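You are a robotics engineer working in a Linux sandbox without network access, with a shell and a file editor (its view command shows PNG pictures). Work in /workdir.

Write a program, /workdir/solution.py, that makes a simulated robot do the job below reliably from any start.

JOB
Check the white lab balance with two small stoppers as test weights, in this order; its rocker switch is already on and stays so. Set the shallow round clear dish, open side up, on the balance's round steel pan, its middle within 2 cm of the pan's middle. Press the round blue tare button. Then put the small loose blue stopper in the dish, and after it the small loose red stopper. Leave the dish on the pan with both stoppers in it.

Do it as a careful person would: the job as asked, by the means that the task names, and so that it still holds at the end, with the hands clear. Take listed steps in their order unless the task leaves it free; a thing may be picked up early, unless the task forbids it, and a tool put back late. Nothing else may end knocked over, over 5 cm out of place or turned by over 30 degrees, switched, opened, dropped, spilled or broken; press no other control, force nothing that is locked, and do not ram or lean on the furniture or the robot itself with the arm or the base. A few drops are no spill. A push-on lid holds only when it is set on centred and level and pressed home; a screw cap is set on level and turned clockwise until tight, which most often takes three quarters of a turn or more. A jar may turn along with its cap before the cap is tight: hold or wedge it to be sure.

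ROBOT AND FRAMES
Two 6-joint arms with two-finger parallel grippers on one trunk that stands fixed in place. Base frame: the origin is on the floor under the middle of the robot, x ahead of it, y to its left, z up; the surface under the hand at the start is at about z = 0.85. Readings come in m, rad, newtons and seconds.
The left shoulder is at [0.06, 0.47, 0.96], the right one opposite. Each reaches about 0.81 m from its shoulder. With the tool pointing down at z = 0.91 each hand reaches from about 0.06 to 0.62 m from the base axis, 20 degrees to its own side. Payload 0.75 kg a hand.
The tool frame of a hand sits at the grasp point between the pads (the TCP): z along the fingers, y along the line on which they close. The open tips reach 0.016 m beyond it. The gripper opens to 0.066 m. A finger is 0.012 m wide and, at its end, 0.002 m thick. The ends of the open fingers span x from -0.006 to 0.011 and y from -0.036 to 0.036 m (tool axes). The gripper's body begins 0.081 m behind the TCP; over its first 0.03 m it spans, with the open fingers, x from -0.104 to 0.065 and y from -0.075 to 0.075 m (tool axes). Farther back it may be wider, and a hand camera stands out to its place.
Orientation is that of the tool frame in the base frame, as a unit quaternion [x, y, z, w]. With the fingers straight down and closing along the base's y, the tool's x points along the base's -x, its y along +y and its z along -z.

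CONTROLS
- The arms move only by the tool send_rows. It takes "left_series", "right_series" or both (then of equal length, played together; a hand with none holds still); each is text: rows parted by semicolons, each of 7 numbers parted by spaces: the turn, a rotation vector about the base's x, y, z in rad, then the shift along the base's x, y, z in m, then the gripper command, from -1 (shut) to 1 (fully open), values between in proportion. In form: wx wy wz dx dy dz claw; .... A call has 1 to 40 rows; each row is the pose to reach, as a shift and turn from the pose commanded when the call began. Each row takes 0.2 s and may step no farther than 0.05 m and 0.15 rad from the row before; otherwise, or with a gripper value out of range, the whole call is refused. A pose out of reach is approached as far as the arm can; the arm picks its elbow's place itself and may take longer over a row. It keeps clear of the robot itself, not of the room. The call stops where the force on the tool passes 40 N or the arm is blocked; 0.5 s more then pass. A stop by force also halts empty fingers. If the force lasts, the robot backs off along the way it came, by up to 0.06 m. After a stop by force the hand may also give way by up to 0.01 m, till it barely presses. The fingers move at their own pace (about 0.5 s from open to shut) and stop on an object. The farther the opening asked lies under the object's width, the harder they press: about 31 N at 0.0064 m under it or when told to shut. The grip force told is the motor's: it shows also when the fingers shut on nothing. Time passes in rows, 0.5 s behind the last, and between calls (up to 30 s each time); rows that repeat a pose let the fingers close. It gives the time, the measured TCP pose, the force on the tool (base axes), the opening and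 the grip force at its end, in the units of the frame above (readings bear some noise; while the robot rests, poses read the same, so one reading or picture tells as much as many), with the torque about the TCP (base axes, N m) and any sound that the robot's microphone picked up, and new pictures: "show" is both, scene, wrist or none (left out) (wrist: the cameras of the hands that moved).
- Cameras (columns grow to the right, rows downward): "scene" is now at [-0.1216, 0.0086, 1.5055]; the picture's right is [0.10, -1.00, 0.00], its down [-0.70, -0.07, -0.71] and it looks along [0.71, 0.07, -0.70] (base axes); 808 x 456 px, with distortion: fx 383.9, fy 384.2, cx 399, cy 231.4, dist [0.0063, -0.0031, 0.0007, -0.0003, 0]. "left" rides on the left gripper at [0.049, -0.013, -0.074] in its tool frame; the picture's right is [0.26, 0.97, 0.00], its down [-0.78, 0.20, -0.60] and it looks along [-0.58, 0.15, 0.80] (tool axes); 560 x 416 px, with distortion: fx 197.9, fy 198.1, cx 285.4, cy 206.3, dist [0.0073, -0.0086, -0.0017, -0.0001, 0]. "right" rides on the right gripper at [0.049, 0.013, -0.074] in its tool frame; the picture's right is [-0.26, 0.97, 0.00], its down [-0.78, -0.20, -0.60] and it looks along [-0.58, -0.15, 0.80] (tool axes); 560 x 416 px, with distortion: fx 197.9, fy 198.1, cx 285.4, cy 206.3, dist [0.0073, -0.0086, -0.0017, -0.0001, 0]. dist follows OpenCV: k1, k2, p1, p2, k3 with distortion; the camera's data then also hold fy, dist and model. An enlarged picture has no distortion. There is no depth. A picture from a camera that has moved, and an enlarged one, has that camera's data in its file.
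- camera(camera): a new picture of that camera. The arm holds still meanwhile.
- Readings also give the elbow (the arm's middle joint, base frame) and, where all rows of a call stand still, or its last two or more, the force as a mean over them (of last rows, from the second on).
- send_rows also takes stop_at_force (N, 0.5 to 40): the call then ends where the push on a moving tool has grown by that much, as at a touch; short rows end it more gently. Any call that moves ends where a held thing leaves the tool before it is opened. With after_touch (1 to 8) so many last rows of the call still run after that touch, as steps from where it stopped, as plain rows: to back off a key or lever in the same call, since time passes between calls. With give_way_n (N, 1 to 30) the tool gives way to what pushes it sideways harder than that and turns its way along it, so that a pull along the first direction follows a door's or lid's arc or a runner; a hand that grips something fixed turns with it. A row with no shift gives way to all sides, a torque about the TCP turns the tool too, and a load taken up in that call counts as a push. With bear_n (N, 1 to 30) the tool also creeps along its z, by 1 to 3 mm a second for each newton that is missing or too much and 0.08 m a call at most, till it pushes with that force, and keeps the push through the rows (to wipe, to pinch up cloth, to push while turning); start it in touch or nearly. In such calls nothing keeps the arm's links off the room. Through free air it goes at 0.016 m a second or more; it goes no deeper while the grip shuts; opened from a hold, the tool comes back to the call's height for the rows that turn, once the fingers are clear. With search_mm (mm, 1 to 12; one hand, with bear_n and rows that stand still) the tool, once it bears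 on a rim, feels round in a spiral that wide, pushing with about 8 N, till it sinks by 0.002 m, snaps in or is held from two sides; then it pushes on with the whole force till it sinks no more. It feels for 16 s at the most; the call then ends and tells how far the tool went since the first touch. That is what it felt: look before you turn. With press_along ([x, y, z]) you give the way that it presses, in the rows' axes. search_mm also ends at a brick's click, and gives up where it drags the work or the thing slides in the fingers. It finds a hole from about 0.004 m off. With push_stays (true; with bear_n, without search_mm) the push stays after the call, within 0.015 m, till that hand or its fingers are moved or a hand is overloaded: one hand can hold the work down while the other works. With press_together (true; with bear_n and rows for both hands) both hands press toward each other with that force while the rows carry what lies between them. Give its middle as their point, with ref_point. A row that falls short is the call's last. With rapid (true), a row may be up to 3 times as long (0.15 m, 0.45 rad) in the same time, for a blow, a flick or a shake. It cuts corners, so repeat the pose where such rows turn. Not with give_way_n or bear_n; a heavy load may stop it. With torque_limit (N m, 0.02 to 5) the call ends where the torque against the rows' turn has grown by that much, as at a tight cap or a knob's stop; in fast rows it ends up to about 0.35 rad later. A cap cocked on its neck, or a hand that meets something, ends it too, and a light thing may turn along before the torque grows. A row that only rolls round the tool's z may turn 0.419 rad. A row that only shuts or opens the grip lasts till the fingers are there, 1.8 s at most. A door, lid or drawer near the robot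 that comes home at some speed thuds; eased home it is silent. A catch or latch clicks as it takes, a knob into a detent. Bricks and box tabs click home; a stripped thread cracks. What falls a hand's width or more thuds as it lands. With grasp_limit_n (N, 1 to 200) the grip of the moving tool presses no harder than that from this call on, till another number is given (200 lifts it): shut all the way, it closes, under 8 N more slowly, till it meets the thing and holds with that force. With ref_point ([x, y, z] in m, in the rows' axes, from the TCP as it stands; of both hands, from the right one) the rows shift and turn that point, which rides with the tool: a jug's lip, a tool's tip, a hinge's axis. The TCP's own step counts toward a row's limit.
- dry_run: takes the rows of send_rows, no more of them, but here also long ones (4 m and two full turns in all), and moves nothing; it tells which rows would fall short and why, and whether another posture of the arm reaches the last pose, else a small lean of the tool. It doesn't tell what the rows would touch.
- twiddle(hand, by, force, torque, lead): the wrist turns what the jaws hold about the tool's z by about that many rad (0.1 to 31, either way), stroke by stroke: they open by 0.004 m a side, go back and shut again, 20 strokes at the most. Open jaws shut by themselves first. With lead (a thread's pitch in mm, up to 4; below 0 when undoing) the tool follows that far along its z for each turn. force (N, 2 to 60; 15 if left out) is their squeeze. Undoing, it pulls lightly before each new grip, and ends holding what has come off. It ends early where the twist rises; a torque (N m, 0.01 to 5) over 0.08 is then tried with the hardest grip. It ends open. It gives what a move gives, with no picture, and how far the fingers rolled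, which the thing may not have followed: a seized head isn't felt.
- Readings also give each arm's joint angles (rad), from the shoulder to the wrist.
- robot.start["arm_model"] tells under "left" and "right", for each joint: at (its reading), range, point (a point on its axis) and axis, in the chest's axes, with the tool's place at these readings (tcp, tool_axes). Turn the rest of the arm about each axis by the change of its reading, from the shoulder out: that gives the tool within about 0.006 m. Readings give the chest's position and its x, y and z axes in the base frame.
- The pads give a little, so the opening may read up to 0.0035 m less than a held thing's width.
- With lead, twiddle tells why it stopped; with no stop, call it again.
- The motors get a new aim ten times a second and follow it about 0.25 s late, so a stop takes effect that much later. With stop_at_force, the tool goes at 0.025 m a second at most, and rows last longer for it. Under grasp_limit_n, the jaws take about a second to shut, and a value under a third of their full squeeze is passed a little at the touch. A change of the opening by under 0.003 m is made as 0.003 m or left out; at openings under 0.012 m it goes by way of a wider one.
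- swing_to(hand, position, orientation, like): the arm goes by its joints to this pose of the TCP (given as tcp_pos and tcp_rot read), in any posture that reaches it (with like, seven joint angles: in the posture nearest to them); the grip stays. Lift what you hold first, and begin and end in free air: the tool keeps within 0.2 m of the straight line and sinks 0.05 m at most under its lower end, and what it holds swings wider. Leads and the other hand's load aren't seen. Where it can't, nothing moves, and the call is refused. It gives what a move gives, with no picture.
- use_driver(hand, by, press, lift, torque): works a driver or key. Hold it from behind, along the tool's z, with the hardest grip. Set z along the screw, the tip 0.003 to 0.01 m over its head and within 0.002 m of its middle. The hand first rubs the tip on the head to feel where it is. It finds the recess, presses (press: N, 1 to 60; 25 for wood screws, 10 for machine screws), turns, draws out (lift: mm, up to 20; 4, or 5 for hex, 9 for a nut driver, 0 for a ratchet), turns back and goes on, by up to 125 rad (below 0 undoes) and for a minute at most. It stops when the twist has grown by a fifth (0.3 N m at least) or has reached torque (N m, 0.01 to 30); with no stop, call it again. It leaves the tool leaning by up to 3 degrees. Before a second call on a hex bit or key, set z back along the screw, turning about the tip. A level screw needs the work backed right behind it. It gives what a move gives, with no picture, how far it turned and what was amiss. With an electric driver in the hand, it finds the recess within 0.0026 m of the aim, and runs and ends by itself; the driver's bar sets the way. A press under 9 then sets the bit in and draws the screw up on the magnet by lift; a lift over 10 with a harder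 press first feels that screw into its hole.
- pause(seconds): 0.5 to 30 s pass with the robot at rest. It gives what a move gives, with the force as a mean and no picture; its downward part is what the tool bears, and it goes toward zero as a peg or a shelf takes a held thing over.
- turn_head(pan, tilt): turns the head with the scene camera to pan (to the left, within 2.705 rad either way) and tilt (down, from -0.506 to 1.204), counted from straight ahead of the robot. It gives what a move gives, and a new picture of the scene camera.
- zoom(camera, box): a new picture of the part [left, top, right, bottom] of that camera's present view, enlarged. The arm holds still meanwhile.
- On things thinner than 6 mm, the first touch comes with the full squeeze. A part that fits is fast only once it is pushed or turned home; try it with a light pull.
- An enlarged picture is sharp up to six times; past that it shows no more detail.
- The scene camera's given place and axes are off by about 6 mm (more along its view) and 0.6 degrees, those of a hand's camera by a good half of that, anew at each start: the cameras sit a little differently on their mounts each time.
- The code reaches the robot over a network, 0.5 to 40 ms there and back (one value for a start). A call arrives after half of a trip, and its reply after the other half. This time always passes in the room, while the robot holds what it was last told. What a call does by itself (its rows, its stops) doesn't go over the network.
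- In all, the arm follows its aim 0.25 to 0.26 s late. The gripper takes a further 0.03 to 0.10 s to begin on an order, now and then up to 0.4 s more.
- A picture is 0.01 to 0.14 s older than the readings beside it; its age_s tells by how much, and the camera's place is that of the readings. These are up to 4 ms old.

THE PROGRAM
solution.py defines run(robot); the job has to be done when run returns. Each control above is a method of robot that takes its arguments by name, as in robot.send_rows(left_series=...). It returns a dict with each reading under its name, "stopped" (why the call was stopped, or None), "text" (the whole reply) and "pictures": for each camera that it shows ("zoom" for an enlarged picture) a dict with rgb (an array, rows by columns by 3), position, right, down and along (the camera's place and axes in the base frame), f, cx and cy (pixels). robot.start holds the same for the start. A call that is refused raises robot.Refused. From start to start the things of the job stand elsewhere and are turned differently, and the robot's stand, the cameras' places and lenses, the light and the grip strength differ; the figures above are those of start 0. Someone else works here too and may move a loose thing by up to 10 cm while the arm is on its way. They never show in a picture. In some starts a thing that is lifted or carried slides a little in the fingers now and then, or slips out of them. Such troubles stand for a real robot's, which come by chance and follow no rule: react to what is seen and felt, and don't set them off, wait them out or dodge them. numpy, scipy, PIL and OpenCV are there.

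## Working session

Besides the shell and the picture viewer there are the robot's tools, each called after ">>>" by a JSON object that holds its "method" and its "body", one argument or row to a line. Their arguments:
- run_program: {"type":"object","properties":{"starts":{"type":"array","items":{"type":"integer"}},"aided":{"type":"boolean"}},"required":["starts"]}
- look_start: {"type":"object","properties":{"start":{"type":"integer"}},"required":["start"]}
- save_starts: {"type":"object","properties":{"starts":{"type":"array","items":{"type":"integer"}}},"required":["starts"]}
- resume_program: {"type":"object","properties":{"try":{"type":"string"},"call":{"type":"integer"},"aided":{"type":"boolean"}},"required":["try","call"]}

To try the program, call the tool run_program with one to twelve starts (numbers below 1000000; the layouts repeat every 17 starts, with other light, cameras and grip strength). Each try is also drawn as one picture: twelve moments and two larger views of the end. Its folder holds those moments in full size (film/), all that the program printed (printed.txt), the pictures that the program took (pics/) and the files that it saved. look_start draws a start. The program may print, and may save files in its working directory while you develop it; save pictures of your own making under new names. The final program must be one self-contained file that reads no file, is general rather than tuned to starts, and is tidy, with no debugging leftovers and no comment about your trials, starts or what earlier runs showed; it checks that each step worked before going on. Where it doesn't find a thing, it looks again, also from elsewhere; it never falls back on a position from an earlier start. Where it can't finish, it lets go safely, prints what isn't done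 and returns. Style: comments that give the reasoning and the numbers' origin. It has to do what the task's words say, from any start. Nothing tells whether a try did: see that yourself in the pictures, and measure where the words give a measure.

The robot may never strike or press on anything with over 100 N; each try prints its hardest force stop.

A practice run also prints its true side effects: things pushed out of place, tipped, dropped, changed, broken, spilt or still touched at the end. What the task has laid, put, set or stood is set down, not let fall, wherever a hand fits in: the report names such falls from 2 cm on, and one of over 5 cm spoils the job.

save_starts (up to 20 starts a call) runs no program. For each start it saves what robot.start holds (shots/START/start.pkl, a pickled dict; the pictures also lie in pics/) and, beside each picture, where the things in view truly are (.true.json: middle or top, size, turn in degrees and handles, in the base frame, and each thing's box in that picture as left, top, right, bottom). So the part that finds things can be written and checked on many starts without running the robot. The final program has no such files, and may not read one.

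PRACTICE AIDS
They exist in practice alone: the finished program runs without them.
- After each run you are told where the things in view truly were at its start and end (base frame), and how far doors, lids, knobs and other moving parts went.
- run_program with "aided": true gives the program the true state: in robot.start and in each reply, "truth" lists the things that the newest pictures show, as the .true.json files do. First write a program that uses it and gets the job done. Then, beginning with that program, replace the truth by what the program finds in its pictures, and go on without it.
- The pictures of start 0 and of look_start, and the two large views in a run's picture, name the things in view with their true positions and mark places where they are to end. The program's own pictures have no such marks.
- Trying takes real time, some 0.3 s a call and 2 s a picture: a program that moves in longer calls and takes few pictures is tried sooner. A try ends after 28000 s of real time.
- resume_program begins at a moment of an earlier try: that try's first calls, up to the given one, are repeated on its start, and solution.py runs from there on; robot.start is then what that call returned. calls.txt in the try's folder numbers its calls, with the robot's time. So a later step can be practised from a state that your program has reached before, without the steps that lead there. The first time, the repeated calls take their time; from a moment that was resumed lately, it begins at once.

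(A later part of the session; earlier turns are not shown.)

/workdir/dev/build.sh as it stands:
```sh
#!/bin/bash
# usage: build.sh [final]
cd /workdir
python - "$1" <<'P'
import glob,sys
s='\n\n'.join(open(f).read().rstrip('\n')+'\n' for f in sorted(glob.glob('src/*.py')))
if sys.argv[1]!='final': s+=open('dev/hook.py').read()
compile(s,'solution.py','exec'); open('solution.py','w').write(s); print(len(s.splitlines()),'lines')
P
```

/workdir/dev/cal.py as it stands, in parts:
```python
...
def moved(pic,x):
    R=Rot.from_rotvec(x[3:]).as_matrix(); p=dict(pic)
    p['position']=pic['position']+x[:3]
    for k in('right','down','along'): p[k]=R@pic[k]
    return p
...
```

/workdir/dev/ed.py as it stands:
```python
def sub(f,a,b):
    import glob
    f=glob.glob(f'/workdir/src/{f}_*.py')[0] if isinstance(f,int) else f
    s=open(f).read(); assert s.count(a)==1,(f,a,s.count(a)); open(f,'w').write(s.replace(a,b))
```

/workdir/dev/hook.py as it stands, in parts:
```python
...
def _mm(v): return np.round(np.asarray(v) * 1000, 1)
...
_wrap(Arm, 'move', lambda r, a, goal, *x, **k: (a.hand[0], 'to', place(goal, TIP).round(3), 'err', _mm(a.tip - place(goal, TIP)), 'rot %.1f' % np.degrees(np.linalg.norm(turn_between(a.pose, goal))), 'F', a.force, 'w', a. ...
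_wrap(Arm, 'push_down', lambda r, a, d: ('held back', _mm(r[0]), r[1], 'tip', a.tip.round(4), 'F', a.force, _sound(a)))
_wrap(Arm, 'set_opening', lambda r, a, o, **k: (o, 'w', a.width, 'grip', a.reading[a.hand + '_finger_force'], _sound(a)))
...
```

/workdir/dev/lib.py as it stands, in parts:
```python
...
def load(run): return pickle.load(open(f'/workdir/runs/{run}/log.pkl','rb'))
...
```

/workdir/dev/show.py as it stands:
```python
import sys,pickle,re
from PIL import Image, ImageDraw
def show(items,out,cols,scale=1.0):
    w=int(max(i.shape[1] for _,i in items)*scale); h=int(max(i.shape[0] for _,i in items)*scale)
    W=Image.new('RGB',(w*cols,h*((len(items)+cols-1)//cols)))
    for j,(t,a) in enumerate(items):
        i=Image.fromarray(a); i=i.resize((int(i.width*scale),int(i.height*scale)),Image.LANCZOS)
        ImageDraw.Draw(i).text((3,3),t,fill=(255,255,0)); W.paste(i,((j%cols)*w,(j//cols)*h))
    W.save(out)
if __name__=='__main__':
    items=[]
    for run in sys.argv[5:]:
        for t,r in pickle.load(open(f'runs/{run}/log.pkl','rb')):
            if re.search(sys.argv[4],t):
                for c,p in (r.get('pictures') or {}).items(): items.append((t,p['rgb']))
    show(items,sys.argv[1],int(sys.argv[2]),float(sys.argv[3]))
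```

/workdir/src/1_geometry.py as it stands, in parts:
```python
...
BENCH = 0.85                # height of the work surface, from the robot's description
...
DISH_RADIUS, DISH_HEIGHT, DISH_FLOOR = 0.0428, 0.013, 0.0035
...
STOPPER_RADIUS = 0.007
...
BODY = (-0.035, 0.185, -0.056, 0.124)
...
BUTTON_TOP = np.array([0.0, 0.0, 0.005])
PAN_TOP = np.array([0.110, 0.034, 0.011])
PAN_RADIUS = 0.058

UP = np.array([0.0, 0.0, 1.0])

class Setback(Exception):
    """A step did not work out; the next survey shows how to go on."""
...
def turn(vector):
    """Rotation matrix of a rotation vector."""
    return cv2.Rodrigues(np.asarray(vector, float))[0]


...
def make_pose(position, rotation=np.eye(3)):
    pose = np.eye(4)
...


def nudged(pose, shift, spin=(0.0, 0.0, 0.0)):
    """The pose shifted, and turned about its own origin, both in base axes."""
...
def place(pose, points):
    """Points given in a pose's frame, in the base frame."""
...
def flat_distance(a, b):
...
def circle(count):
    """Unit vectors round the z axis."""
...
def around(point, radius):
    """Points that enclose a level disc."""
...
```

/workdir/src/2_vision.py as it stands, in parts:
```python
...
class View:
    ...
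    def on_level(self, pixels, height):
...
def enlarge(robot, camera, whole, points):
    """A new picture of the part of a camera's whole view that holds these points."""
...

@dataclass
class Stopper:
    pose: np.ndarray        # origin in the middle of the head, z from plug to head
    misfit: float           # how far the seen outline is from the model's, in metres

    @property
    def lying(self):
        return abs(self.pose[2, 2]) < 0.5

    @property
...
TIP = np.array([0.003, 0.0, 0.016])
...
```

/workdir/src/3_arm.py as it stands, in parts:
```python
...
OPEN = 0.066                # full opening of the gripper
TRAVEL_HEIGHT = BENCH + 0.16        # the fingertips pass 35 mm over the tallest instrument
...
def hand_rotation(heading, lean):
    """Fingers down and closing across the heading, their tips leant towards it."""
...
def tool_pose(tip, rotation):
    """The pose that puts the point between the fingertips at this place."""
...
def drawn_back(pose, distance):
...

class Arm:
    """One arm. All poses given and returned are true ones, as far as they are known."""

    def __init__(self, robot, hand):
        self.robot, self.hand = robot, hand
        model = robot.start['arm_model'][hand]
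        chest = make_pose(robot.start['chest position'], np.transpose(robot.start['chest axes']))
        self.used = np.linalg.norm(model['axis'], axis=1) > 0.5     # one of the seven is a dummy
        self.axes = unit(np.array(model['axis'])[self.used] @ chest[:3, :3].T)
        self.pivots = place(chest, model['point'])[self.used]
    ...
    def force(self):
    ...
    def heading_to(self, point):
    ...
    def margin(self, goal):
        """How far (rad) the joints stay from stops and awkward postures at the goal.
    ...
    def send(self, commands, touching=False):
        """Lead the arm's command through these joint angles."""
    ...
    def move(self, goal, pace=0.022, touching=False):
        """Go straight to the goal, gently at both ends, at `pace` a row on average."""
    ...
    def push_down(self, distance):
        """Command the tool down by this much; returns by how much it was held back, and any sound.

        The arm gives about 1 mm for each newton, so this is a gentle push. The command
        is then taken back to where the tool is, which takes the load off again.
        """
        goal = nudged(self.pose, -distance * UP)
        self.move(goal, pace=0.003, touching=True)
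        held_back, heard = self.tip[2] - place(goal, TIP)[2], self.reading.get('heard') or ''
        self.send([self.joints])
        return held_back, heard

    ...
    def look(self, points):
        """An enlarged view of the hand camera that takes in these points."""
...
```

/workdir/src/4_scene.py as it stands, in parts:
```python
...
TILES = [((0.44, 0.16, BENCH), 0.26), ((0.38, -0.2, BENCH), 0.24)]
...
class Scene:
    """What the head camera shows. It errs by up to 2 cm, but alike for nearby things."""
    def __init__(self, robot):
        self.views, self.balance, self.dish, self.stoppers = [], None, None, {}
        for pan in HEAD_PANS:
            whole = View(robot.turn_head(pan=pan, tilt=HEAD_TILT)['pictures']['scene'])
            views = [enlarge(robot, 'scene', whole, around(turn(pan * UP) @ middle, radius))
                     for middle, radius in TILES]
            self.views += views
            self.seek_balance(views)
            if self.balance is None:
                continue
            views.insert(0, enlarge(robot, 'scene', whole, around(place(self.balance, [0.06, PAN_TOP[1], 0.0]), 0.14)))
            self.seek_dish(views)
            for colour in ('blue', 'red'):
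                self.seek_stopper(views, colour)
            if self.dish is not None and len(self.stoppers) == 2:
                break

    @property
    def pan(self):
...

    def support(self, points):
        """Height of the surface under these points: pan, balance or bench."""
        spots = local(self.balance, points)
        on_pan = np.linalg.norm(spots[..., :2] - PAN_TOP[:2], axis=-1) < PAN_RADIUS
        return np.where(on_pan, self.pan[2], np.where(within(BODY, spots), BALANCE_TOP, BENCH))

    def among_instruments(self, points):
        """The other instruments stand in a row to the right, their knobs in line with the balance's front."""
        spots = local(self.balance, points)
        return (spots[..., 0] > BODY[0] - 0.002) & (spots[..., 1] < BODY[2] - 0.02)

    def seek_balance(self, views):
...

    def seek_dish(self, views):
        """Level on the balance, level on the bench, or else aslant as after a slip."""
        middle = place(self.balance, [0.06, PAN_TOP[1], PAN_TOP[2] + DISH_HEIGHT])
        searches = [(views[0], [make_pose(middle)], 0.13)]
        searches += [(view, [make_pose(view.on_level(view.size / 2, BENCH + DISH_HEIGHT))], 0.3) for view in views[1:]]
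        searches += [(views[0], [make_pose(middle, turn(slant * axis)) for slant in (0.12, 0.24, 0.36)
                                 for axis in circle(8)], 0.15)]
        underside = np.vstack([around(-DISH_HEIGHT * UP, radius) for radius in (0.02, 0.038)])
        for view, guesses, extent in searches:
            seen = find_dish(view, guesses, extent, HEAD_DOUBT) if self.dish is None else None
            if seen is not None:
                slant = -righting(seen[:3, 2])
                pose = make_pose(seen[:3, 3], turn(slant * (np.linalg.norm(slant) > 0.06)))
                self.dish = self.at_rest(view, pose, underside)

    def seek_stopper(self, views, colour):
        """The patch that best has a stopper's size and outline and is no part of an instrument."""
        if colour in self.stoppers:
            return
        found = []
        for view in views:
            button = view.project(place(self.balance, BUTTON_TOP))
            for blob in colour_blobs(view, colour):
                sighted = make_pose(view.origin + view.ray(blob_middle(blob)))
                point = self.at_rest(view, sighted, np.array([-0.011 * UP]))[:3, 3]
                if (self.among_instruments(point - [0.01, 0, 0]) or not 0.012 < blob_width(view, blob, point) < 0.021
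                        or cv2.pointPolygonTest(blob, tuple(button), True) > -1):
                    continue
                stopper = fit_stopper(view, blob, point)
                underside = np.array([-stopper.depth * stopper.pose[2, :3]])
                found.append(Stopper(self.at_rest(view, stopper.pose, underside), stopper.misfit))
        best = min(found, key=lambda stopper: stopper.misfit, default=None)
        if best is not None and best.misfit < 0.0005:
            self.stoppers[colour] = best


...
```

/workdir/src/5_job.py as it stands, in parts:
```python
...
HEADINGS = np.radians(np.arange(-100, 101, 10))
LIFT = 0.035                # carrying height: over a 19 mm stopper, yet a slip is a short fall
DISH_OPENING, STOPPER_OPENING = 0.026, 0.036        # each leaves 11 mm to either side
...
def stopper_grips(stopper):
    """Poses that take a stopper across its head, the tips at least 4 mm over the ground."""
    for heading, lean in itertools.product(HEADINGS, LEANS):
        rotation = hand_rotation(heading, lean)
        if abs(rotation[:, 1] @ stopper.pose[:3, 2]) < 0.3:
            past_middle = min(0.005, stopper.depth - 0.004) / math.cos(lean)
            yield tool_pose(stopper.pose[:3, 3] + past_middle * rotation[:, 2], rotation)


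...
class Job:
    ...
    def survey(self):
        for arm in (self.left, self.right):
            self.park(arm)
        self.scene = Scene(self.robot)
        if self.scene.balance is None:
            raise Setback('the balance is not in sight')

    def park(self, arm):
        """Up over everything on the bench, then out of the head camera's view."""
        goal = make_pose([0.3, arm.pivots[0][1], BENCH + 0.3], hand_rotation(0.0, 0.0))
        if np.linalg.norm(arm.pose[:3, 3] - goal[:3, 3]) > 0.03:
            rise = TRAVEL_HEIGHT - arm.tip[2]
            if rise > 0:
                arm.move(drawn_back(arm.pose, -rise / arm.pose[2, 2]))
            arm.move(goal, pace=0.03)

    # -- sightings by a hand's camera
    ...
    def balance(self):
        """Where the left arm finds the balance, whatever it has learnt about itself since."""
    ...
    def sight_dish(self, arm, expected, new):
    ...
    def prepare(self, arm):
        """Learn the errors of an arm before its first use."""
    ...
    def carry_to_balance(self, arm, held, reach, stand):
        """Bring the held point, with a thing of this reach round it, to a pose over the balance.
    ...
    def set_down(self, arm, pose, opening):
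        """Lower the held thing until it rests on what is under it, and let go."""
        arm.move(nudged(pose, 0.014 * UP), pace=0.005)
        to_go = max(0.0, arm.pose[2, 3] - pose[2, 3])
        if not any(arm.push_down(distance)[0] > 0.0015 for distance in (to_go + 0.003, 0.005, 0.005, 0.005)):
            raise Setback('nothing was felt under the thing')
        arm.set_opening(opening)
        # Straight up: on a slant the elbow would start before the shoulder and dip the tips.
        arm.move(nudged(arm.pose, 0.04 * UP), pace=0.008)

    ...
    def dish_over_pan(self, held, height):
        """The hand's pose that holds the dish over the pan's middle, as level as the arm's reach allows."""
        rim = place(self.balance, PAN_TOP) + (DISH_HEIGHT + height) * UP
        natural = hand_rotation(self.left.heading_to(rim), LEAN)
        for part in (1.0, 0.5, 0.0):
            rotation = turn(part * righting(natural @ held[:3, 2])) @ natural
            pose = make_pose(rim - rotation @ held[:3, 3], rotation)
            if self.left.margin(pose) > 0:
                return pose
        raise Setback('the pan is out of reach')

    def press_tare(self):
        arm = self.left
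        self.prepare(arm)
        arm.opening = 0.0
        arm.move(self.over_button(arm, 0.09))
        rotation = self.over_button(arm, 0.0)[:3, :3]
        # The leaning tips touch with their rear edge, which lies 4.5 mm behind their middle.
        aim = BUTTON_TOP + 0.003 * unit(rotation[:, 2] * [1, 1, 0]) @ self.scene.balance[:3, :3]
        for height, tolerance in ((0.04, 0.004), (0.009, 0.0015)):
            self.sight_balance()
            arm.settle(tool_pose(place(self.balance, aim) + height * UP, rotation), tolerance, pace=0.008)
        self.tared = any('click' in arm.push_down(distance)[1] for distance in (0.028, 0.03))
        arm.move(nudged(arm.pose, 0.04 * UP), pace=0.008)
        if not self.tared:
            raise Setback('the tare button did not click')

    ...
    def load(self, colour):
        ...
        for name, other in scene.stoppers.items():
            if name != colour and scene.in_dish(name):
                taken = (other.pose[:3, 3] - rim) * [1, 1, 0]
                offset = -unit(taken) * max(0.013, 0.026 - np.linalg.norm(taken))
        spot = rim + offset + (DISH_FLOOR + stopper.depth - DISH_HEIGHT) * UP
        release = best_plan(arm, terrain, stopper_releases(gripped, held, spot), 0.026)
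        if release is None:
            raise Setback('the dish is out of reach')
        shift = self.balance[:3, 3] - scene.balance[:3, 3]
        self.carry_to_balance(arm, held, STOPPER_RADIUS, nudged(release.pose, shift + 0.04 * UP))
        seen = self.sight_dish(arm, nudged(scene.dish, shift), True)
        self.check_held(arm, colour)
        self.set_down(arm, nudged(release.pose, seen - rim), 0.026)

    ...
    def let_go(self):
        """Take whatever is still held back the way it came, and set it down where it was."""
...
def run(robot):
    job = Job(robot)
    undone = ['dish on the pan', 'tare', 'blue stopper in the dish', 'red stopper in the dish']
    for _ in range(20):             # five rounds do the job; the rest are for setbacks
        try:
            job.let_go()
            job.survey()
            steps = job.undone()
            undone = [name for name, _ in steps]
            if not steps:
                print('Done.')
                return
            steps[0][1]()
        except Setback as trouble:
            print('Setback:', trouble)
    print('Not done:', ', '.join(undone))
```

```bash
cd /workdir; python - <<'P'
exec(open('/workdir/dev/ed.py').read())
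sub(4,'''            views = [enlarge(robot, 'scene', whole, around(turn(pan * UP) @ middle, radius))
                     for middle, radius in TILES]
            self.views += views
            self.seek_balance(views)
            if self.balance is None:
                continue
            views.insert(0, enlarge(robot, 'scene', whole, around(place(self.balance, [0.06, PAN_TOP[1], 0.0]), 0.14)))
            self.seek_dish(views)
            for colour in ('blue', 'red'):
                self.seek_stopper(views, colour)
            if self.dish is not None and len(self.stoppers) == 2:
                break

''','''            tiles = [enlarge(robot, 'scene', whole, around(turn(pan * UP) @ middle, radius))
                     for middle, radius in TILES]
            self.views += tiles
            self.seek_balance(tiles)
            if self.balance is not None:
                close_up = enlarge(robot, 'scene', whole, around(place(self.balance, BALANCE_MIDDLE), 0.14))
                self.seek_things(close_up, tiles)
            if self.complete:
                break

    @property
    def complete(self):
        return self.dish is not None and len(self.stoppers) == 2

''')
sub(4,'''    def support(self, points):''','''    def align(self, balance):
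        """Shift everything so that the balance stands at this place."""
        shift = balance[:3, 3] - self.balance[:3, 3]
        for pose in (self.balance, self.dish, *(thing.pose for thing in (*self.stoppers.values(), *self.views))):
            if pose is not None:
                pose[:3, 3] += shift

    def support(self, points):''')
sub(4,'''    def seek_dish(self, views):
        """Level on the balance, level on the bench, or else aslant as after a slip."""
        middle = place(self.balance, [0.06, PAN_TOP[1], PAN_TOP[2] + DISH_HEIGHT])
        searches = [(views[0], [make_pose(middle)], 0.13)]
        searches += [(view, [make_pose(view.on_level(view.size / 2, BENCH + DISH_HEIGHT))], 0.3) for view in views[1:]]
        searches += [(views[0], [make_pose(middle, turn(slant * axis)) for slant in (0.12, 0.24, 0.36)
                                 for axis in circle(8)], 0.15)]
''','''    def seek_things(self, close_up, tiles):
        """Add what is still missing, from a view of the balance and views of the bench."""
        self.seek_dish(close_up, tiles)
        for colour in ('blue', 'red'):
            if colour not in self.stoppers:
                self.seek_stopper([close_up, *tiles], colour)

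    def seek_dish(self, close_up, tiles):
        """Level on the balance, level on the bench, or else aslant as after a slip."""
        middle = place(self.balance, BALANCE_MIDDLE) + (PAN_TOP[2] + DISH_HEIGHT) * UP
        searches = [(close_up, [make_pose(middle)], 0.13)]
        searches += [(view, [make_pose(view.on_level(view.size / 2, BENCH + DISH_HEIGHT))], 0.3) for view in tiles]
        searches += [(close_up, [make_pose(middle, turn(slant * axis)) for slant in (0.12, 0.24, 0.36)
                                 for axis in circle(8)], 0.15)]
''')
sub(4,'''        if colour in self.stoppers:
            return
        found = []''','''        found = []''')
sub(4,"(spots[..., 1] < BODY[2] - 0.02)","(spots[..., 1] < BODY[2] - 0.07)")
sub(1,"PAN_RADIUS = 0.058\n","PAN_RADIUS = 0.058\nBALANCE_MIDDLE = np.array([0.06, 0.034, 0.0])\n")

sub(5,'''        for arm in (self.left, self.right):
            self.park(arm)
        self.scene = Scene(self.robot)
        if self.scene.balance is None:
            raise Setback('the balance is not in sight')

    def park(self, arm):
        """Up over everything on the bench, then out of the head camera's view."""
        goal = make_pose([0.3, arm.pivots[0][1], BENCH + 0.3], hand_rotation(0.0, 0.0))
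        if np.linalg.norm(arm.pose[:3, 3] - goal[:3, 3]) > 0.03:
            rise = TRAVEL_HEIGHT - arm.tip[2]
            if rise > 0:
                arm.move(drawn_back(arm.pose, -rise / arm.pose[2, 2]))
            arm.move(goal, pace=0.03)
''','''        self.park()
        scene = self.scene = Scene(self.robot)
        if scene.balance is not None and self.fix is not None:
            # Head and hand differ by up to 3 cm; by more, the balance has been moved.
            if flat_distance(scene.balance[:3, 3], self.balance[:3, 3]) < 0.045:
                scene.align(self.balance)
            else:
                self.fix = None
        if not scene.complete:
            self.search()
        if scene.balance is None:
            raise Setback('the balance is not in sight')

    def search(self):
        """Look with the hands' cameras, from close above, for what the head does not show."""
        scene = self.scene
        if scene.balance is not None:
            self.prepare(self.left)
            scene.align(self.balance)
        for x, y in SEARCH_SPOTS:
            arm, spot = self.left if y > 0 else self.right, np.array([x, y, BENCH])
            # The camera looks 36 degrees ahead of the fingers, so they stay short of the spot.
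            heading = arm.heading_to(spot)
            tip = np.array([x - 0.18 * math.cos(heading), y - 0.18 * math.sin(heading), TRAVEL_HEIGHT])
            arm.opening = OPEN
            arm.move(tool_pose(tip, hand_rotation(heading, 0.15)))
            view = arm.look(around(spot, 0.14))
            scene.seek_balance([view])
            if scene.balance is not None:
                scene.seek_things(view, [view])
            if scene.complete:
                break
        self.park()

    def park(self):
        """Each hand goes up over everything on the bench, then out of the head camera's view."""
        for arm in (self.left, self.right):
            goal = make_pose([0.3, arm.pivots[0][1], BENCH + 0.3], hand_rotation(0.0, 0.0))
            if np.linalg.norm(arm.pose[:3, 3] - goal[:3, 3]) > 0.03:
                rise = TRAVEL_HEIGHT - arm.tip[2]
                if rise > 0.01:
                    arm.move(drawn_back(arm.pose, -rise / arm.pose[2, 2]))
                arm.move(goal, pace=0.03)
''')
sub(5,"LIFT = 0.035 ","SEARCH_SPOTS = [(0.58, 0.24), (0.42, 0.3), (0.36, 0.07), (0.36, -0.18)]     # the balance, then the bench before it\nLIFT = 0.035 ")
sub(5,'''        shift = self.balance[:3, 3] - scene.balance[:3, 3]
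        self.carry_to_balance(arm, held, STOPPER_RADIUS, nudged(release.pose, shift + 0.04 * UP))
        seen = self.sight_dish(arm, nudged(scene.dish, shift), True)
''','''        self.carry_to_balance(arm, held, STOPPER_RADIUS, nudged(release.pose, 0.04 * UP))
        seen = self.sight_dish(arm, scene.dish, True)
''')
# contact by force or by lag
sub(5,'''        to_go = max(0.0, arm.pose[2, 3] - pose[2, 3])
        if not any(arm.push_down(distance)[0] > 0.0015 for distance in (to_go + 0.003, 0.005, 0.005, 0.005)):
            raise Setback('nothing was felt under the thing')
''','''        # In free air the tool ends within 2 mm of its goal, and friction reads the same
        # to 2 N from one downward move to the next. More of either is a touch.
        to_go, friction = max(0.0, arm.pose[2, 3] - pose[2, 3]), arm.force[2]
        pushes = (arm.push_down(distance) for distance in (to_go + 0.003, 0.005, 0.005, 0.005))
        if not any(push.held_back > 0.002 or push.force > friction + 3 for push in pushes):
            raise Setback('nothing was felt under the thing')
''')
sub(3,'''        """Command the tool down by this much; returns by how much it was held back, and any sound.
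''','''        """Command the tool down by this much; returns what was felt and heard there.
''')
sub(3,'''        held_back, heard = self.tip[2] - place(goal, TIP)[2], self.reading.get('heard') or ''
        self.send([self.joints])
        return held_back, heard''','''        push = Push(self.tip[2] - place(goal, TIP)[2], self.force[2], self.reading.get('heard') or '')
        self.send([self.joints])
        return push''')
sub(3,'''class Arm:
''','''@dataclass
class Push:
    held_back: float        # how far the tips stayed above their goal
    force: float            # upward force on the tool, friction included
    heard: str


class Arm:
''')
sub(5,'''        for height, tolerance in ((0.04, 0.004), (0.009, 0.0015)):''','''        for height, tolerance in ((0.04, 0.005), (0.01, 0.003)):''')
sub(5,'''        self.tared = any('click' in arm.push_down(distance)[1] for distance in (0.028, 0.03))
''','''        # The button travels 2.5 mm; the rest of each push is taken up by the arm's give.
        to_go = arm.tip[2] - place(self.balance, BUTTON_TOP)[2]
        self.tared = any('click' in arm.push_down(distance).heard for distance in (to_go + 0.009, 0.011, 0.015))
''')
sub(5,'''        rim = place(self.balance, PAN_TOP) + (DISH_HEIGHT + height) * UP
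''','''        # Each touch nudges the dish some 2 mm away from the shoulder, so it starts 3 mm short.
        rim = place(self.balance, PAN_TOP) + (DISH_HEIGHT + height) * UP
        rim -= 0.003 * turn(self.left.heading_to(rim) * UP)[:, 0]
''')
sub(5,'''        if abs(rotation[:, 1] @ stopper.pose[:3, 2]) < 0.3:
''','''        if not 0.3 < abs(rotation[:, 1] @ stopper.pose[:3, 2]) < 0.98:
''')
sub(5,'''"""Poses that take a stopper across its head, the tips at least 4 mm over the ground."""''','''"""Poses that take a stopper across its head or, lying, by its ends; the tips stay 4 mm off the ground."""''')
sub(5,'''        except Setback as trouble:
            print('Setback:', trouble)
    print('Not done:', ', '.join(undone))''','''        except Setback as trouble:
            print('Setback:', trouble)
    try:
        job.let_go()
        job.park()
    except Setback as trouble:
        print('Setback:', trouble)
    print('Not done:', ', '.join(undone))''')
sub('dev/hook.py',"('held back', _mm(r[0]), r[1],","('held back', _mm(r.held_back), 'Fz', r.force, r.heard,")
P
dev/build.sh; cat > /tmp/t.py <<'P'
exec(open('/workdir/dev/lib.py').read())
class R: pass
log,views=load('009_start3'); rb=R(); rb.start=log[0][2]
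for x,y in SEARCH_SPOTS:
    a=Arm(rb,'left' if y>0 else 'right'); spot=np.array([x,y,BENCH]); h=a.heading_to(spot)
    tip=np.array([x-0.18*math.cos(h),y-0.18*math.sin(h),TRAVEL_HEIGHT]); print(tip,a.margin(tool_pose(tip,hand_rotation(h,0.15))))
P
python /tmp/t.py
```

```text
1384 lines
[0.4154 0.3128 1.01  ] 0.8170702738445627
[0.2573 0.3769 1.01  ] 0.769597409132445
[0.252 0.214 1.01 ] 0.8381185892147284
[ 0.2305 -0.305   1.01  ] 0.7926819201073451
```

```bash
cd /workdir && wc -l src/*.py dev/* solution.py && cat src/1_geometry.py src/3_arm.py
```

```text
   129 src/1_geometry.py
   350 src/2_vision.py
   281 src/3_arm.py
   201 src/4_scene.py
   362 src/5_job.py
    48 dev/base.py
     3 dev/brief.sh
     9 dev/build.sh
    41 dev/cal.py
     4 dev/ed.py
    57 dev/fingers.py
    57 dev/hook.py
    32 dev/kin.py
    12 dev/lag.py
    28 dev/lib.py
    13 dev/mont.py
    10 dev/pics.py
    65 dev/pnp.py
    16 dev/show.py
    16 dev/trace.py
     8 dev/truth.py
  1384 solution.py
  3126 total
"""Check the lab balance: dish on the pan, tare, blue stopper in, red stopper in.

The head camera surveys the bench before every step; what it sees decides the next
step, so a thing that was moved or has slipped is simply fetched again. The arms are
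soft and their readings are off by degrees, so every grip, press and setting down is
steered by the hand's own camera, against things of known size.

Units: metres, radians, newtons. A pose is a 4 x 4 matrix in the base frame.
"""
import functools
import itertools
import math
from dataclasses import dataclass

import cv2
import numpy as np
from scipy import ndimage
from scipy.spatial.transform import Rotation

# ---------------------------------------------------------------- sizes of the things

BENCH = 0.85                # height of the work surface, from the robot's description

# The dish is 88 mm wide and 14 mm high. What shows of it is a dark line 1 mm under the
# rim, in the middle of the wall; here that line counts as the rim.
DISH_RADIUS, DISH_HEIGHT, DISH_FLOOR = 0.0428, 0.013, 0.0035

# A stopper is 19 mm long: a 14 mm head with rounded edges on a 9 mm plug. The list
# gives (height, radius) of its outline's corners, from the middle of the head.
STOPPER_OUTLINE = [(0.006, 0.0063), (0.0051, 0.00715), (-0.0051, 0.00715),
                   (-0.006, 0.0063), (-0.0132, 0.0045)]
STOPPER_RADIUS = 0.007

# The balance in its own frame: origin on its top face under the tare button's middle,
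# x to its back, y to its left. Rectangles are (x from, x to, y from, y to), measured
# on enlarged pictures of it.
BALANCE_TOP = BENCH + 0.052
BODY = (-0.035, 0.185, -0.056, 0.124)
PANEL = (-0.028, 0.039, -0.051, 0.119)
DISPLAY = (-0.0135, 0.0225, 0.020, 0.112)
BUTTON_TOP = np.array([0.0, 0.0, 0.005])
PAN_TOP = np.array([0.110, 0.034, 0.011])
PAN_RADIUS = 0.058
BALANCE_MIDDLE = np.array([0.06, 0.034, 0.0])

UP = np.array([0.0, 0.0, 1.0])


class Setback(Exception):
    """A step did not work out; the next survey shows how to go on."""


# ---------------------------------------------------------------- geometry

def turn(vector):
    """Rotation matrix of a rotation vector."""
    return cv2.Rodrigues(np.asarray(vector, float))[0]


def turn_between(start, end):
    """Rotation vector that takes the rotation of one pose to that of another."""
    return Rotation.from_matrix(end[:3, :3] @ start[:3, :3].T).as_rotvec()


def righting(normal):
    """Rotation vector that takes this direction to the vertical."""
    return unit(np.cross(normal, UP)) * math.acos(min(1.0, normal[2]))


def make_pose(position, rotation=np.eye(3)):
    pose = np.eye(4)
    pose[:3, :3], pose[:3, 3] = rotation, position
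    return pose


def nudged(pose, shift, spin=(0.0, 0.0, 0.0)):
    """The pose shifted, and turned about its own origin, both in base axes."""
    return make_pose(pose[:3, 3] + shift, turn(spin) @ pose[:3, :3])


def place(pose, points):
    """Points given in a pose's frame, in the base frame."""
    return np.asarray(points) @ pose[:3, :3].T + pose[:3, 3]


def local(pose, points):
    """Points given in the base frame, in a pose's frame."""
    return (np.asarray(points) - pose[:3, 3]) @ pose[:3, :3]


def unit(vectors):
    return vectors / np.maximum(np.linalg.norm(vectors, axis=-1, keepdims=True), 1e-12)


def flat_distance(a, b):
    return float(np.linalg.norm(np.subtract(a[:2], b[:2])))


def circle(count):
    """Unit vectors round the z axis."""
    angles = np.arange(count) * 2 * math.pi / count
    return np.stack([np.cos(angles), np.sin(angles), np.zeros(count)], axis=1)


def around(point, radius):
    """Points that enclose a level disc."""
    return point + radius * circle(12)


def within(rectangle, points, margin=0.0):
    x0, x1, y0, y1 = rectangle
    x, y = points[..., 0], points[..., 1]
    return (x > x0 - margin) & (x < x1 + margin) & (y > y0 - margin) & (y < y1 + margin)


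def corners(rectangle):
    """A rectangle's corners, anticlockwise from above, the first one repeated."""
    x0, x1, y0, y1 = rectangle
    return np.array([[x0, y0, 0], [x1, y0, 0], [x1, y1, 0], [x0, y1, 0], [x0, y0, 0]], float)


def along_lines(lines, count):
    """Points and directions along the sides of polylines, clear of their corners."""
    parts = np.linspace(0.12, 0.88, count)[:, None]
    sides = [(a, b) for line in lines for a, b in zip(line[:-1], line[1:])]
    return (np.vstack([a + parts * (b - a) for a, b in sides]),
            np.vstack([np.tile(unit(b - a), (count, 1)) for a, b in sides]))


# ---------------------------------------------------------------- the arms

OPEN = 0.066                # full opening of the gripper
TRAVEL_HEIGHT = BENCH + 0.16        # the fingertips pass 35 mm over the tallest instrument

# The fingers lean about their closing line, so the pads stay upright. At 30 degrees the
# elbow is still well bent over the pan; near the shoulder the wrist needs less, and
# beyond 35 the hand's camera nears the bench.
LEAN, LEANS = math.radians(30), np.radians([20, 25, 30, 35])

# Friction lets a joint rest this far to either side of its command (shoulder to wrist;
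# measured by going back and forth). At the tool that makes 2 cm of lost motion.
PLAY = np.array([0.004, 0.02, 0.011, 0.005, 0.008, 0.007])
# A joint's turn that shifts the fingertips by about 1 mm; smaller ones are not chased.
FINE = np.array([0.002, 0.002, 0.002, 0.006, 0.003, 0.015])

# The true hand differs from its readings as if each joint read wrong by a fixed angle
# and the whole arm stood a little elsewhere. These are the usual sizes of those errors.
ERROR_SIZES = np.array([0.025, 0.035, 0.035, 0.06, 0.04, 0.04, 0.006, 0.006, 0.008])


def hand_rotation(heading, lean):
    """Fingers down and closing across the heading, their tips leant towards it."""
    return turn(heading * UP) @ turn([0.0, -lean, 0.0]) @ np.diag([-1.0, 1.0, -1.0])


def tool_pose(tip, rotation):
    """The pose that puts the point between the fingertips at this place."""
    return make_pose(tip - rotation @ TIP, rotation)


def drawn_back(pose, distance):
    return nudged(pose, -distance * pose[:3, 2])


def approach(grip):
    """The way to a grip: over everything on the bench, then to where the hand's camera first looks.

    From 9 cm the fingers are clear of things even when they are 2 cm off their mark.
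    """
    hover = drawn_back(grip, 0.09)
    return [nudged(hover, max(0.0, TRAVEL_HEIGHT - place(hover, TIP)[2]) * UP), hover]


@dataclass
class Push:
    held_back: float        # how far the tips stayed above their goal
    force: float            # upward force on the tool, friction included
    heard: str


class Arm:
    """One arm. All poses given and returned are true ones, as far as they are known."""

    def __init__(self, robot, hand):
        self.robot, self.hand = robot, hand
        model = robot.start['arm_model'][hand]
        chest = make_pose(robot.start['chest position'], np.transpose(robot.start['chest axes']))
        self.used = np.linalg.norm(model['axis'], axis=1) > 0.5     # one of the seven is a dummy
        self.axes = unit(np.array(model['axis'])[self.used] @ chest[:3, :3].T)
        self.pivots = place(chest, model['point'])[self.used]
        self.model_joints = np.array(model['at'])[self.used]
        self.limits = np.array(model['range'])[self.used]
        tool_axes = Rotation.from_matrix(np.transpose(model['tool_axes'])).as_matrix()
        self.model_tool = chest @ make_pose(model['tcp'], tool_axes)
        self.reading = robot.start
        self.eye = View(robot.start['pictures'][hand])
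        self.mount = np.linalg.inv(self.read_pose) @ self.eye.pose
        self.opening = self.width               # as commanded
        self.slack = np.zeros(6)                # command less reading, within the play
        self.trail = []                         # poses passed since the last grip
        self.camera_shift = None                # of the camera on its mount, in tool axes
        # A Kalman filter holds the nine errors and the place of the thing being watched.
        self.belief = np.zeros(12)
        self.doubt = np.diag(np.r_[ERROR_SIZES, 1.0, 1.0, 1.0] ** 2)

    @property
    def joints(self):
        return np.array(self.reading[self.hand + '_joint angles'])[self.used]

    @property
    def width(self):
        return self.reading[self.hand + '_width']

    @property
    def force(self):
        return np.array(self.reading[self.hand + '_wrist_force'])

    @property
    def holding(self):
        """Told to shut, empty fingers read under 0.5 mm; on the dish's wall they read over 2."""
        return self.opening == 0 and self.width > 0.0012

    @property
    def read_pose(self):
        rotation = Rotation.from_quat(self.reading[self.hand + '_tcp_rot']).as_matrix()
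        return make_pose(self.reading[self.hand + '_tcp_pos'], rotation)

    @property
    def pose(self):
        return self.pose_at(self.joints)

    @property
    def tip(self):
        return place(self.pose, TIP)

    # -- kinematics

    def chain(self, joints):
        """The tool's pose at these joint angles, and its Jacobian (shift, turn)."""
        moved, axes, pivots = np.eye(4), [], []
        for axis, pivot, angle in zip(self.axes, self.pivots, joints - self.model_joints):
            axes.append(moved[:3, :3] @ axis)
            pivots.append(place(moved, pivot))
            rotation = turn(axis * angle)
            moved = moved @ make_pose(pivot - rotation @ pivot, rotation)
        pose = moved @ self.model_tool
        return pose, np.hstack([np.cross(axes, pose[:3, 3] - pivots), axes]).T

    def pose_at(self, joints):
        return nudged(self.chain(joints + self.belief[:6])[0], self.belief[6:9])

    def solve(self, goal, joints):
        """Joint readings near these that put the tool at the goal, or None."""
        goal, joints = nudged(goal, -self.belief[6:9]), joints + self.belief[:6]
        for _ in range(25):
            pose, slopes = self.chain(joints)
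            miss = np.r_[goal[:3, 3] - pose[:3, 3], turn_between(pose, goal)]
            if np.abs(miss).max() < 2e-5:
                return joints - self.belief[:6]
            step = np.linalg.solve(slopes.T @ slopes + 1e-6 * np.eye(6), slopes.T @ miss)
            joints = joints + step * min(1.0, 0.4 / np.abs(step).max())
        return None

    def heading_to(self, point):
        return math.atan2(point[1] - self.pivots[0][1], point[0] - self.pivots[0][0])

    def margin(self, goal):
        """How far (rad) the joints stay from stops and awkward postures at the goal.

        The arm is straight at an elbow reading of 0.3; under 0.85, the joints' friction
        alone can read as the 40 N that stop a move. With the wrist within 0.3 of straight,
        a small turn of the tool takes a big one of the joints. Below zero means don't go.
        """
        shoulder = self.heading_to(goal[:3, 3]) * self.axes[0][2]
        joints = self.solve(goal, np.array([shoulder, 0.6, 1.4, 0.0, 0.9, shoulder]))
        if joints is None:
            return -1.0
        to_stops = np.minimum(joints - self.limits[:, 0], self.limits[:, 1] - joints).min()
        return min(to_stops - 0.08, joints[2] - 0.85, joints[4] - 0.3, 1.5 - abs(joints[3]))

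    # -- moving

    def send(self, commands, touching=False):
        """Lead the arm's command through these joint angles."""
        start = self.chain(self.joints + self.slack)[0]
        rows = [np.zeros(6)]
        for command in commands:
            pose = self.chain(command)[0]
            row = np.r_[turn_between(start, pose), pose[:3, 3] - start[:3, 3]]
            step = row - rows[-1]                       # a row may span 0.15 rad and 0.05 m
            parts = 1 + int(max(np.linalg.norm(step[:3]) / 0.145, np.linalg.norm(step[3:]) / 0.048))
            rows.extend(np.linspace(rows[-1], row, parts + 1)[1:])
        claw = min(1.0, 2 * self.opening / OPEN - 1)
        series = '; '.join(' '.join(f'{value:.5f}' for value in (*row, claw)) for row in rows[1:])
        try:
            self.reading = self.robot.send_rows(**{self.hand + '_series': series})
        except self.robot.Refused as refusal:
            raise Setback(f'the {self.hand} arm refused a move ({refusal})') from refusal
        if self.reading['stopped']:
            self.slack = np.zeros(6)
            raise Setback(f'the {self.hand} arm was stopped ({self.reading["stopped"]})')
        # In free air, any lag beyond the play is sag that the next move need not undo.
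        lag = commands[-1] - self.joints
        self.slack = lag if touching else np.clip(lag, -PLAY, PLAY)

    def move(self, goal, pace=0.022, touching=False):
        """Go straight to the goal, gently at both ends, at `pace` a row on average."""
        start = self.pose
        shift, spin = goal[:3, 3] - start[:3, 3], turn_between(start, goal)
        count = 2 + int(max(np.linalg.norm(shift) / pace, np.linalg.norm(spin) / 0.08))
        if count > 24:                                  # leaves room within a call's 40 rows
            self.move(nudged(start, shift / 2, spin / 2), pace)
            self.move(goal, pace)
            return
        self.trail.append(start)
        # Each joint's command runs ahead of it by the play, in the way it is going.
        # After a brisk move the joints coast through about a third of that.
        play = PLAY * np.interp(np.linalg.norm(shift) / count, (0.003, 0.012), (1.0, 0.65))
        joints, slack, commands = self.joints, self.slack, []
        for part in (1 - np.cos(np.linspace(0, math.pi, count + 1)[1:])) / 2:
            following = self.solve(nudged(start, part * shift, part * spin), joints)
            if following is None:
                raise Setback(f'the way is out of the {self.hand} arm\'s reach')
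            slack = np.clip(slack + 2 * play * (following - joints) / FINE, -play, play)
            joints = following
            commands.append(joints + slack)
        self.send(commands, touching)

    def settle(self, goal, tolerance=0.002, pace=0.012):
        """Move and correct until the fingertips are at the goal; returns what is missing."""
        for _ in range(4):
            self.move(goal, pace)
            miss = np.linalg.norm(self.tip - place(goal, TIP))
            if miss < tolerance:
                break
        return miss

    def push_down(self, distance):
        """Command the tool down by this much; returns what was felt and heard there.

        The arm gives about 1 mm for each newton, so this is a gentle push. The command
        is then taken back to where the tool is, which takes the load off again.
        """
        goal = nudged(self.pose, -distance * UP)
        self.move(goal, pace=0.003, touching=True)
        push = Push(self.tip[2] - place(goal, TIP)[2], self.force[2], self.reading.get('heard') or '')
        self.send([self.joints])
        return push

    def set_opening(self, opening):
        self.opening, self.trail = opening, []
        self.send([self.joints + self.slack] * 3)

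    # -- seeing

    def look(self, points):
        """An enlarged view of the hand camera that takes in these points."""
        carrier = self.pose @ make_pose(0.0 if self.camera_shift is None else self.camera_shift)
        self.eye.pose = carrier @ self.mount
        view = enlarge(self.robot, self.hand, self.eye, points)
        view.pose = carrier @ np.linalg.inv(self.read_pose) @ view.pose
        if self.camera_shift is not None:
            for side, piece in itertools.product((-1, 1), FINGER_PIECES):
                view.hide(place(self.pose, on_finger(piece, side, self.width)))
        return view

    def locate_camera(self):
        """Find how the camera sits, from where it sees the open fingers against the bench."""
        side = np.sign(self.pivots[0][1])
        self.set_opening(OPEN)
        for x, y in ((0.3, 0.3), (0.27, 0.2), (0.3, 0.38)):
            spot = np.array([x, side * y, BENCH + 0.15])
            self.move(make_pose(spot, hand_rotation(self.heading_to(spot), 0.0)))
            edges = [on_finger(line, finger, self.width) for line in FINGER_EDGES for finger in (-1, 1)]
            view = self.look(place(self.pose, np.vstack(edges) * [1.5, 1.3, 1.2]))
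            shift = find_fingers(view, self.pose, self.width)
            if shift is not None:
                self.camera_shift = -shift
                return
        raise Setback(f'the {self.hand} camera does not show its fingers')

    def learn(self, view, seen, known, new, turn_doubt=(10.0, 10.0, 10.0)):
        """Correct the arm's errors by a sighting; returns the thing's corrected pose.

        seen is the pose that the view shows. Of the known pose only the height counts,
        and the rotation within turn_doubt (about x, y, z). The thing's place is compared
        with its last sighting, unless it is new or has been moved.
        """
        tool, slopes = self.pose, self.chain(self.joints + self.belief[:6])[1]
        point, ray = seen[:3, 3], seen[:3, 3] - view.origin
        # The errors drift with posture and load: a tenth of their size between looks.
        self.doubt[:9, :9] += np.diag((0.1 * ERROR_SIZES) ** 2)
        effect = np.zeros((6, 12))
        effect[:3, :6] = slopes[:3] + np.cross(slopes[3:].T, point - tool[:3, 3]).T
        effect[:3, 6:] = np.hstack([np.eye(3), -np.eye(3)])
        effect[3:, :6] = slopes[3:]
        # A picture gives the direction to about 0.5 mm, the distance to about 1.5 %.
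        noise = np.diag(np.r_[[0.0005] * 3, turn_doubt] ** 2)
        noise[:3, :3] += np.outer(ray, ray) * 0.015 ** 2
        jump = point - self.belief[9:]
        expected = (effect @ self.doubt @ effect.T + noise)[:3, :3]
        if new or jump @ np.linalg.solve(expected, jump) > 25:      # five standard deviations
            self.belief[9:] = point[0], point[1], known[2, 3]
            self.doubt[9:], self.doubt[:, 9:] = 0.0, 0.0
            self.doubt[9:, 9:] = np.diag([0.1, 0.1, 0.001 if known[2, 3] < BALANCE_TOP + 0.001 else 0.006]) ** 2
        miss = np.r_[point - self.belief[9:], turn_between(known, seen)]
        gain = self.doubt @ effect.T @ np.linalg.inv(effect @ self.doubt @ effect.T + noise)
        self.belief -= gain @ miss
        self.doubt -= gain @ effect @ self.doubt
        return make_pose(self.belief[9:], (self.pose @ np.linalg.inv(tool) @ seen)[:3, :3])
```

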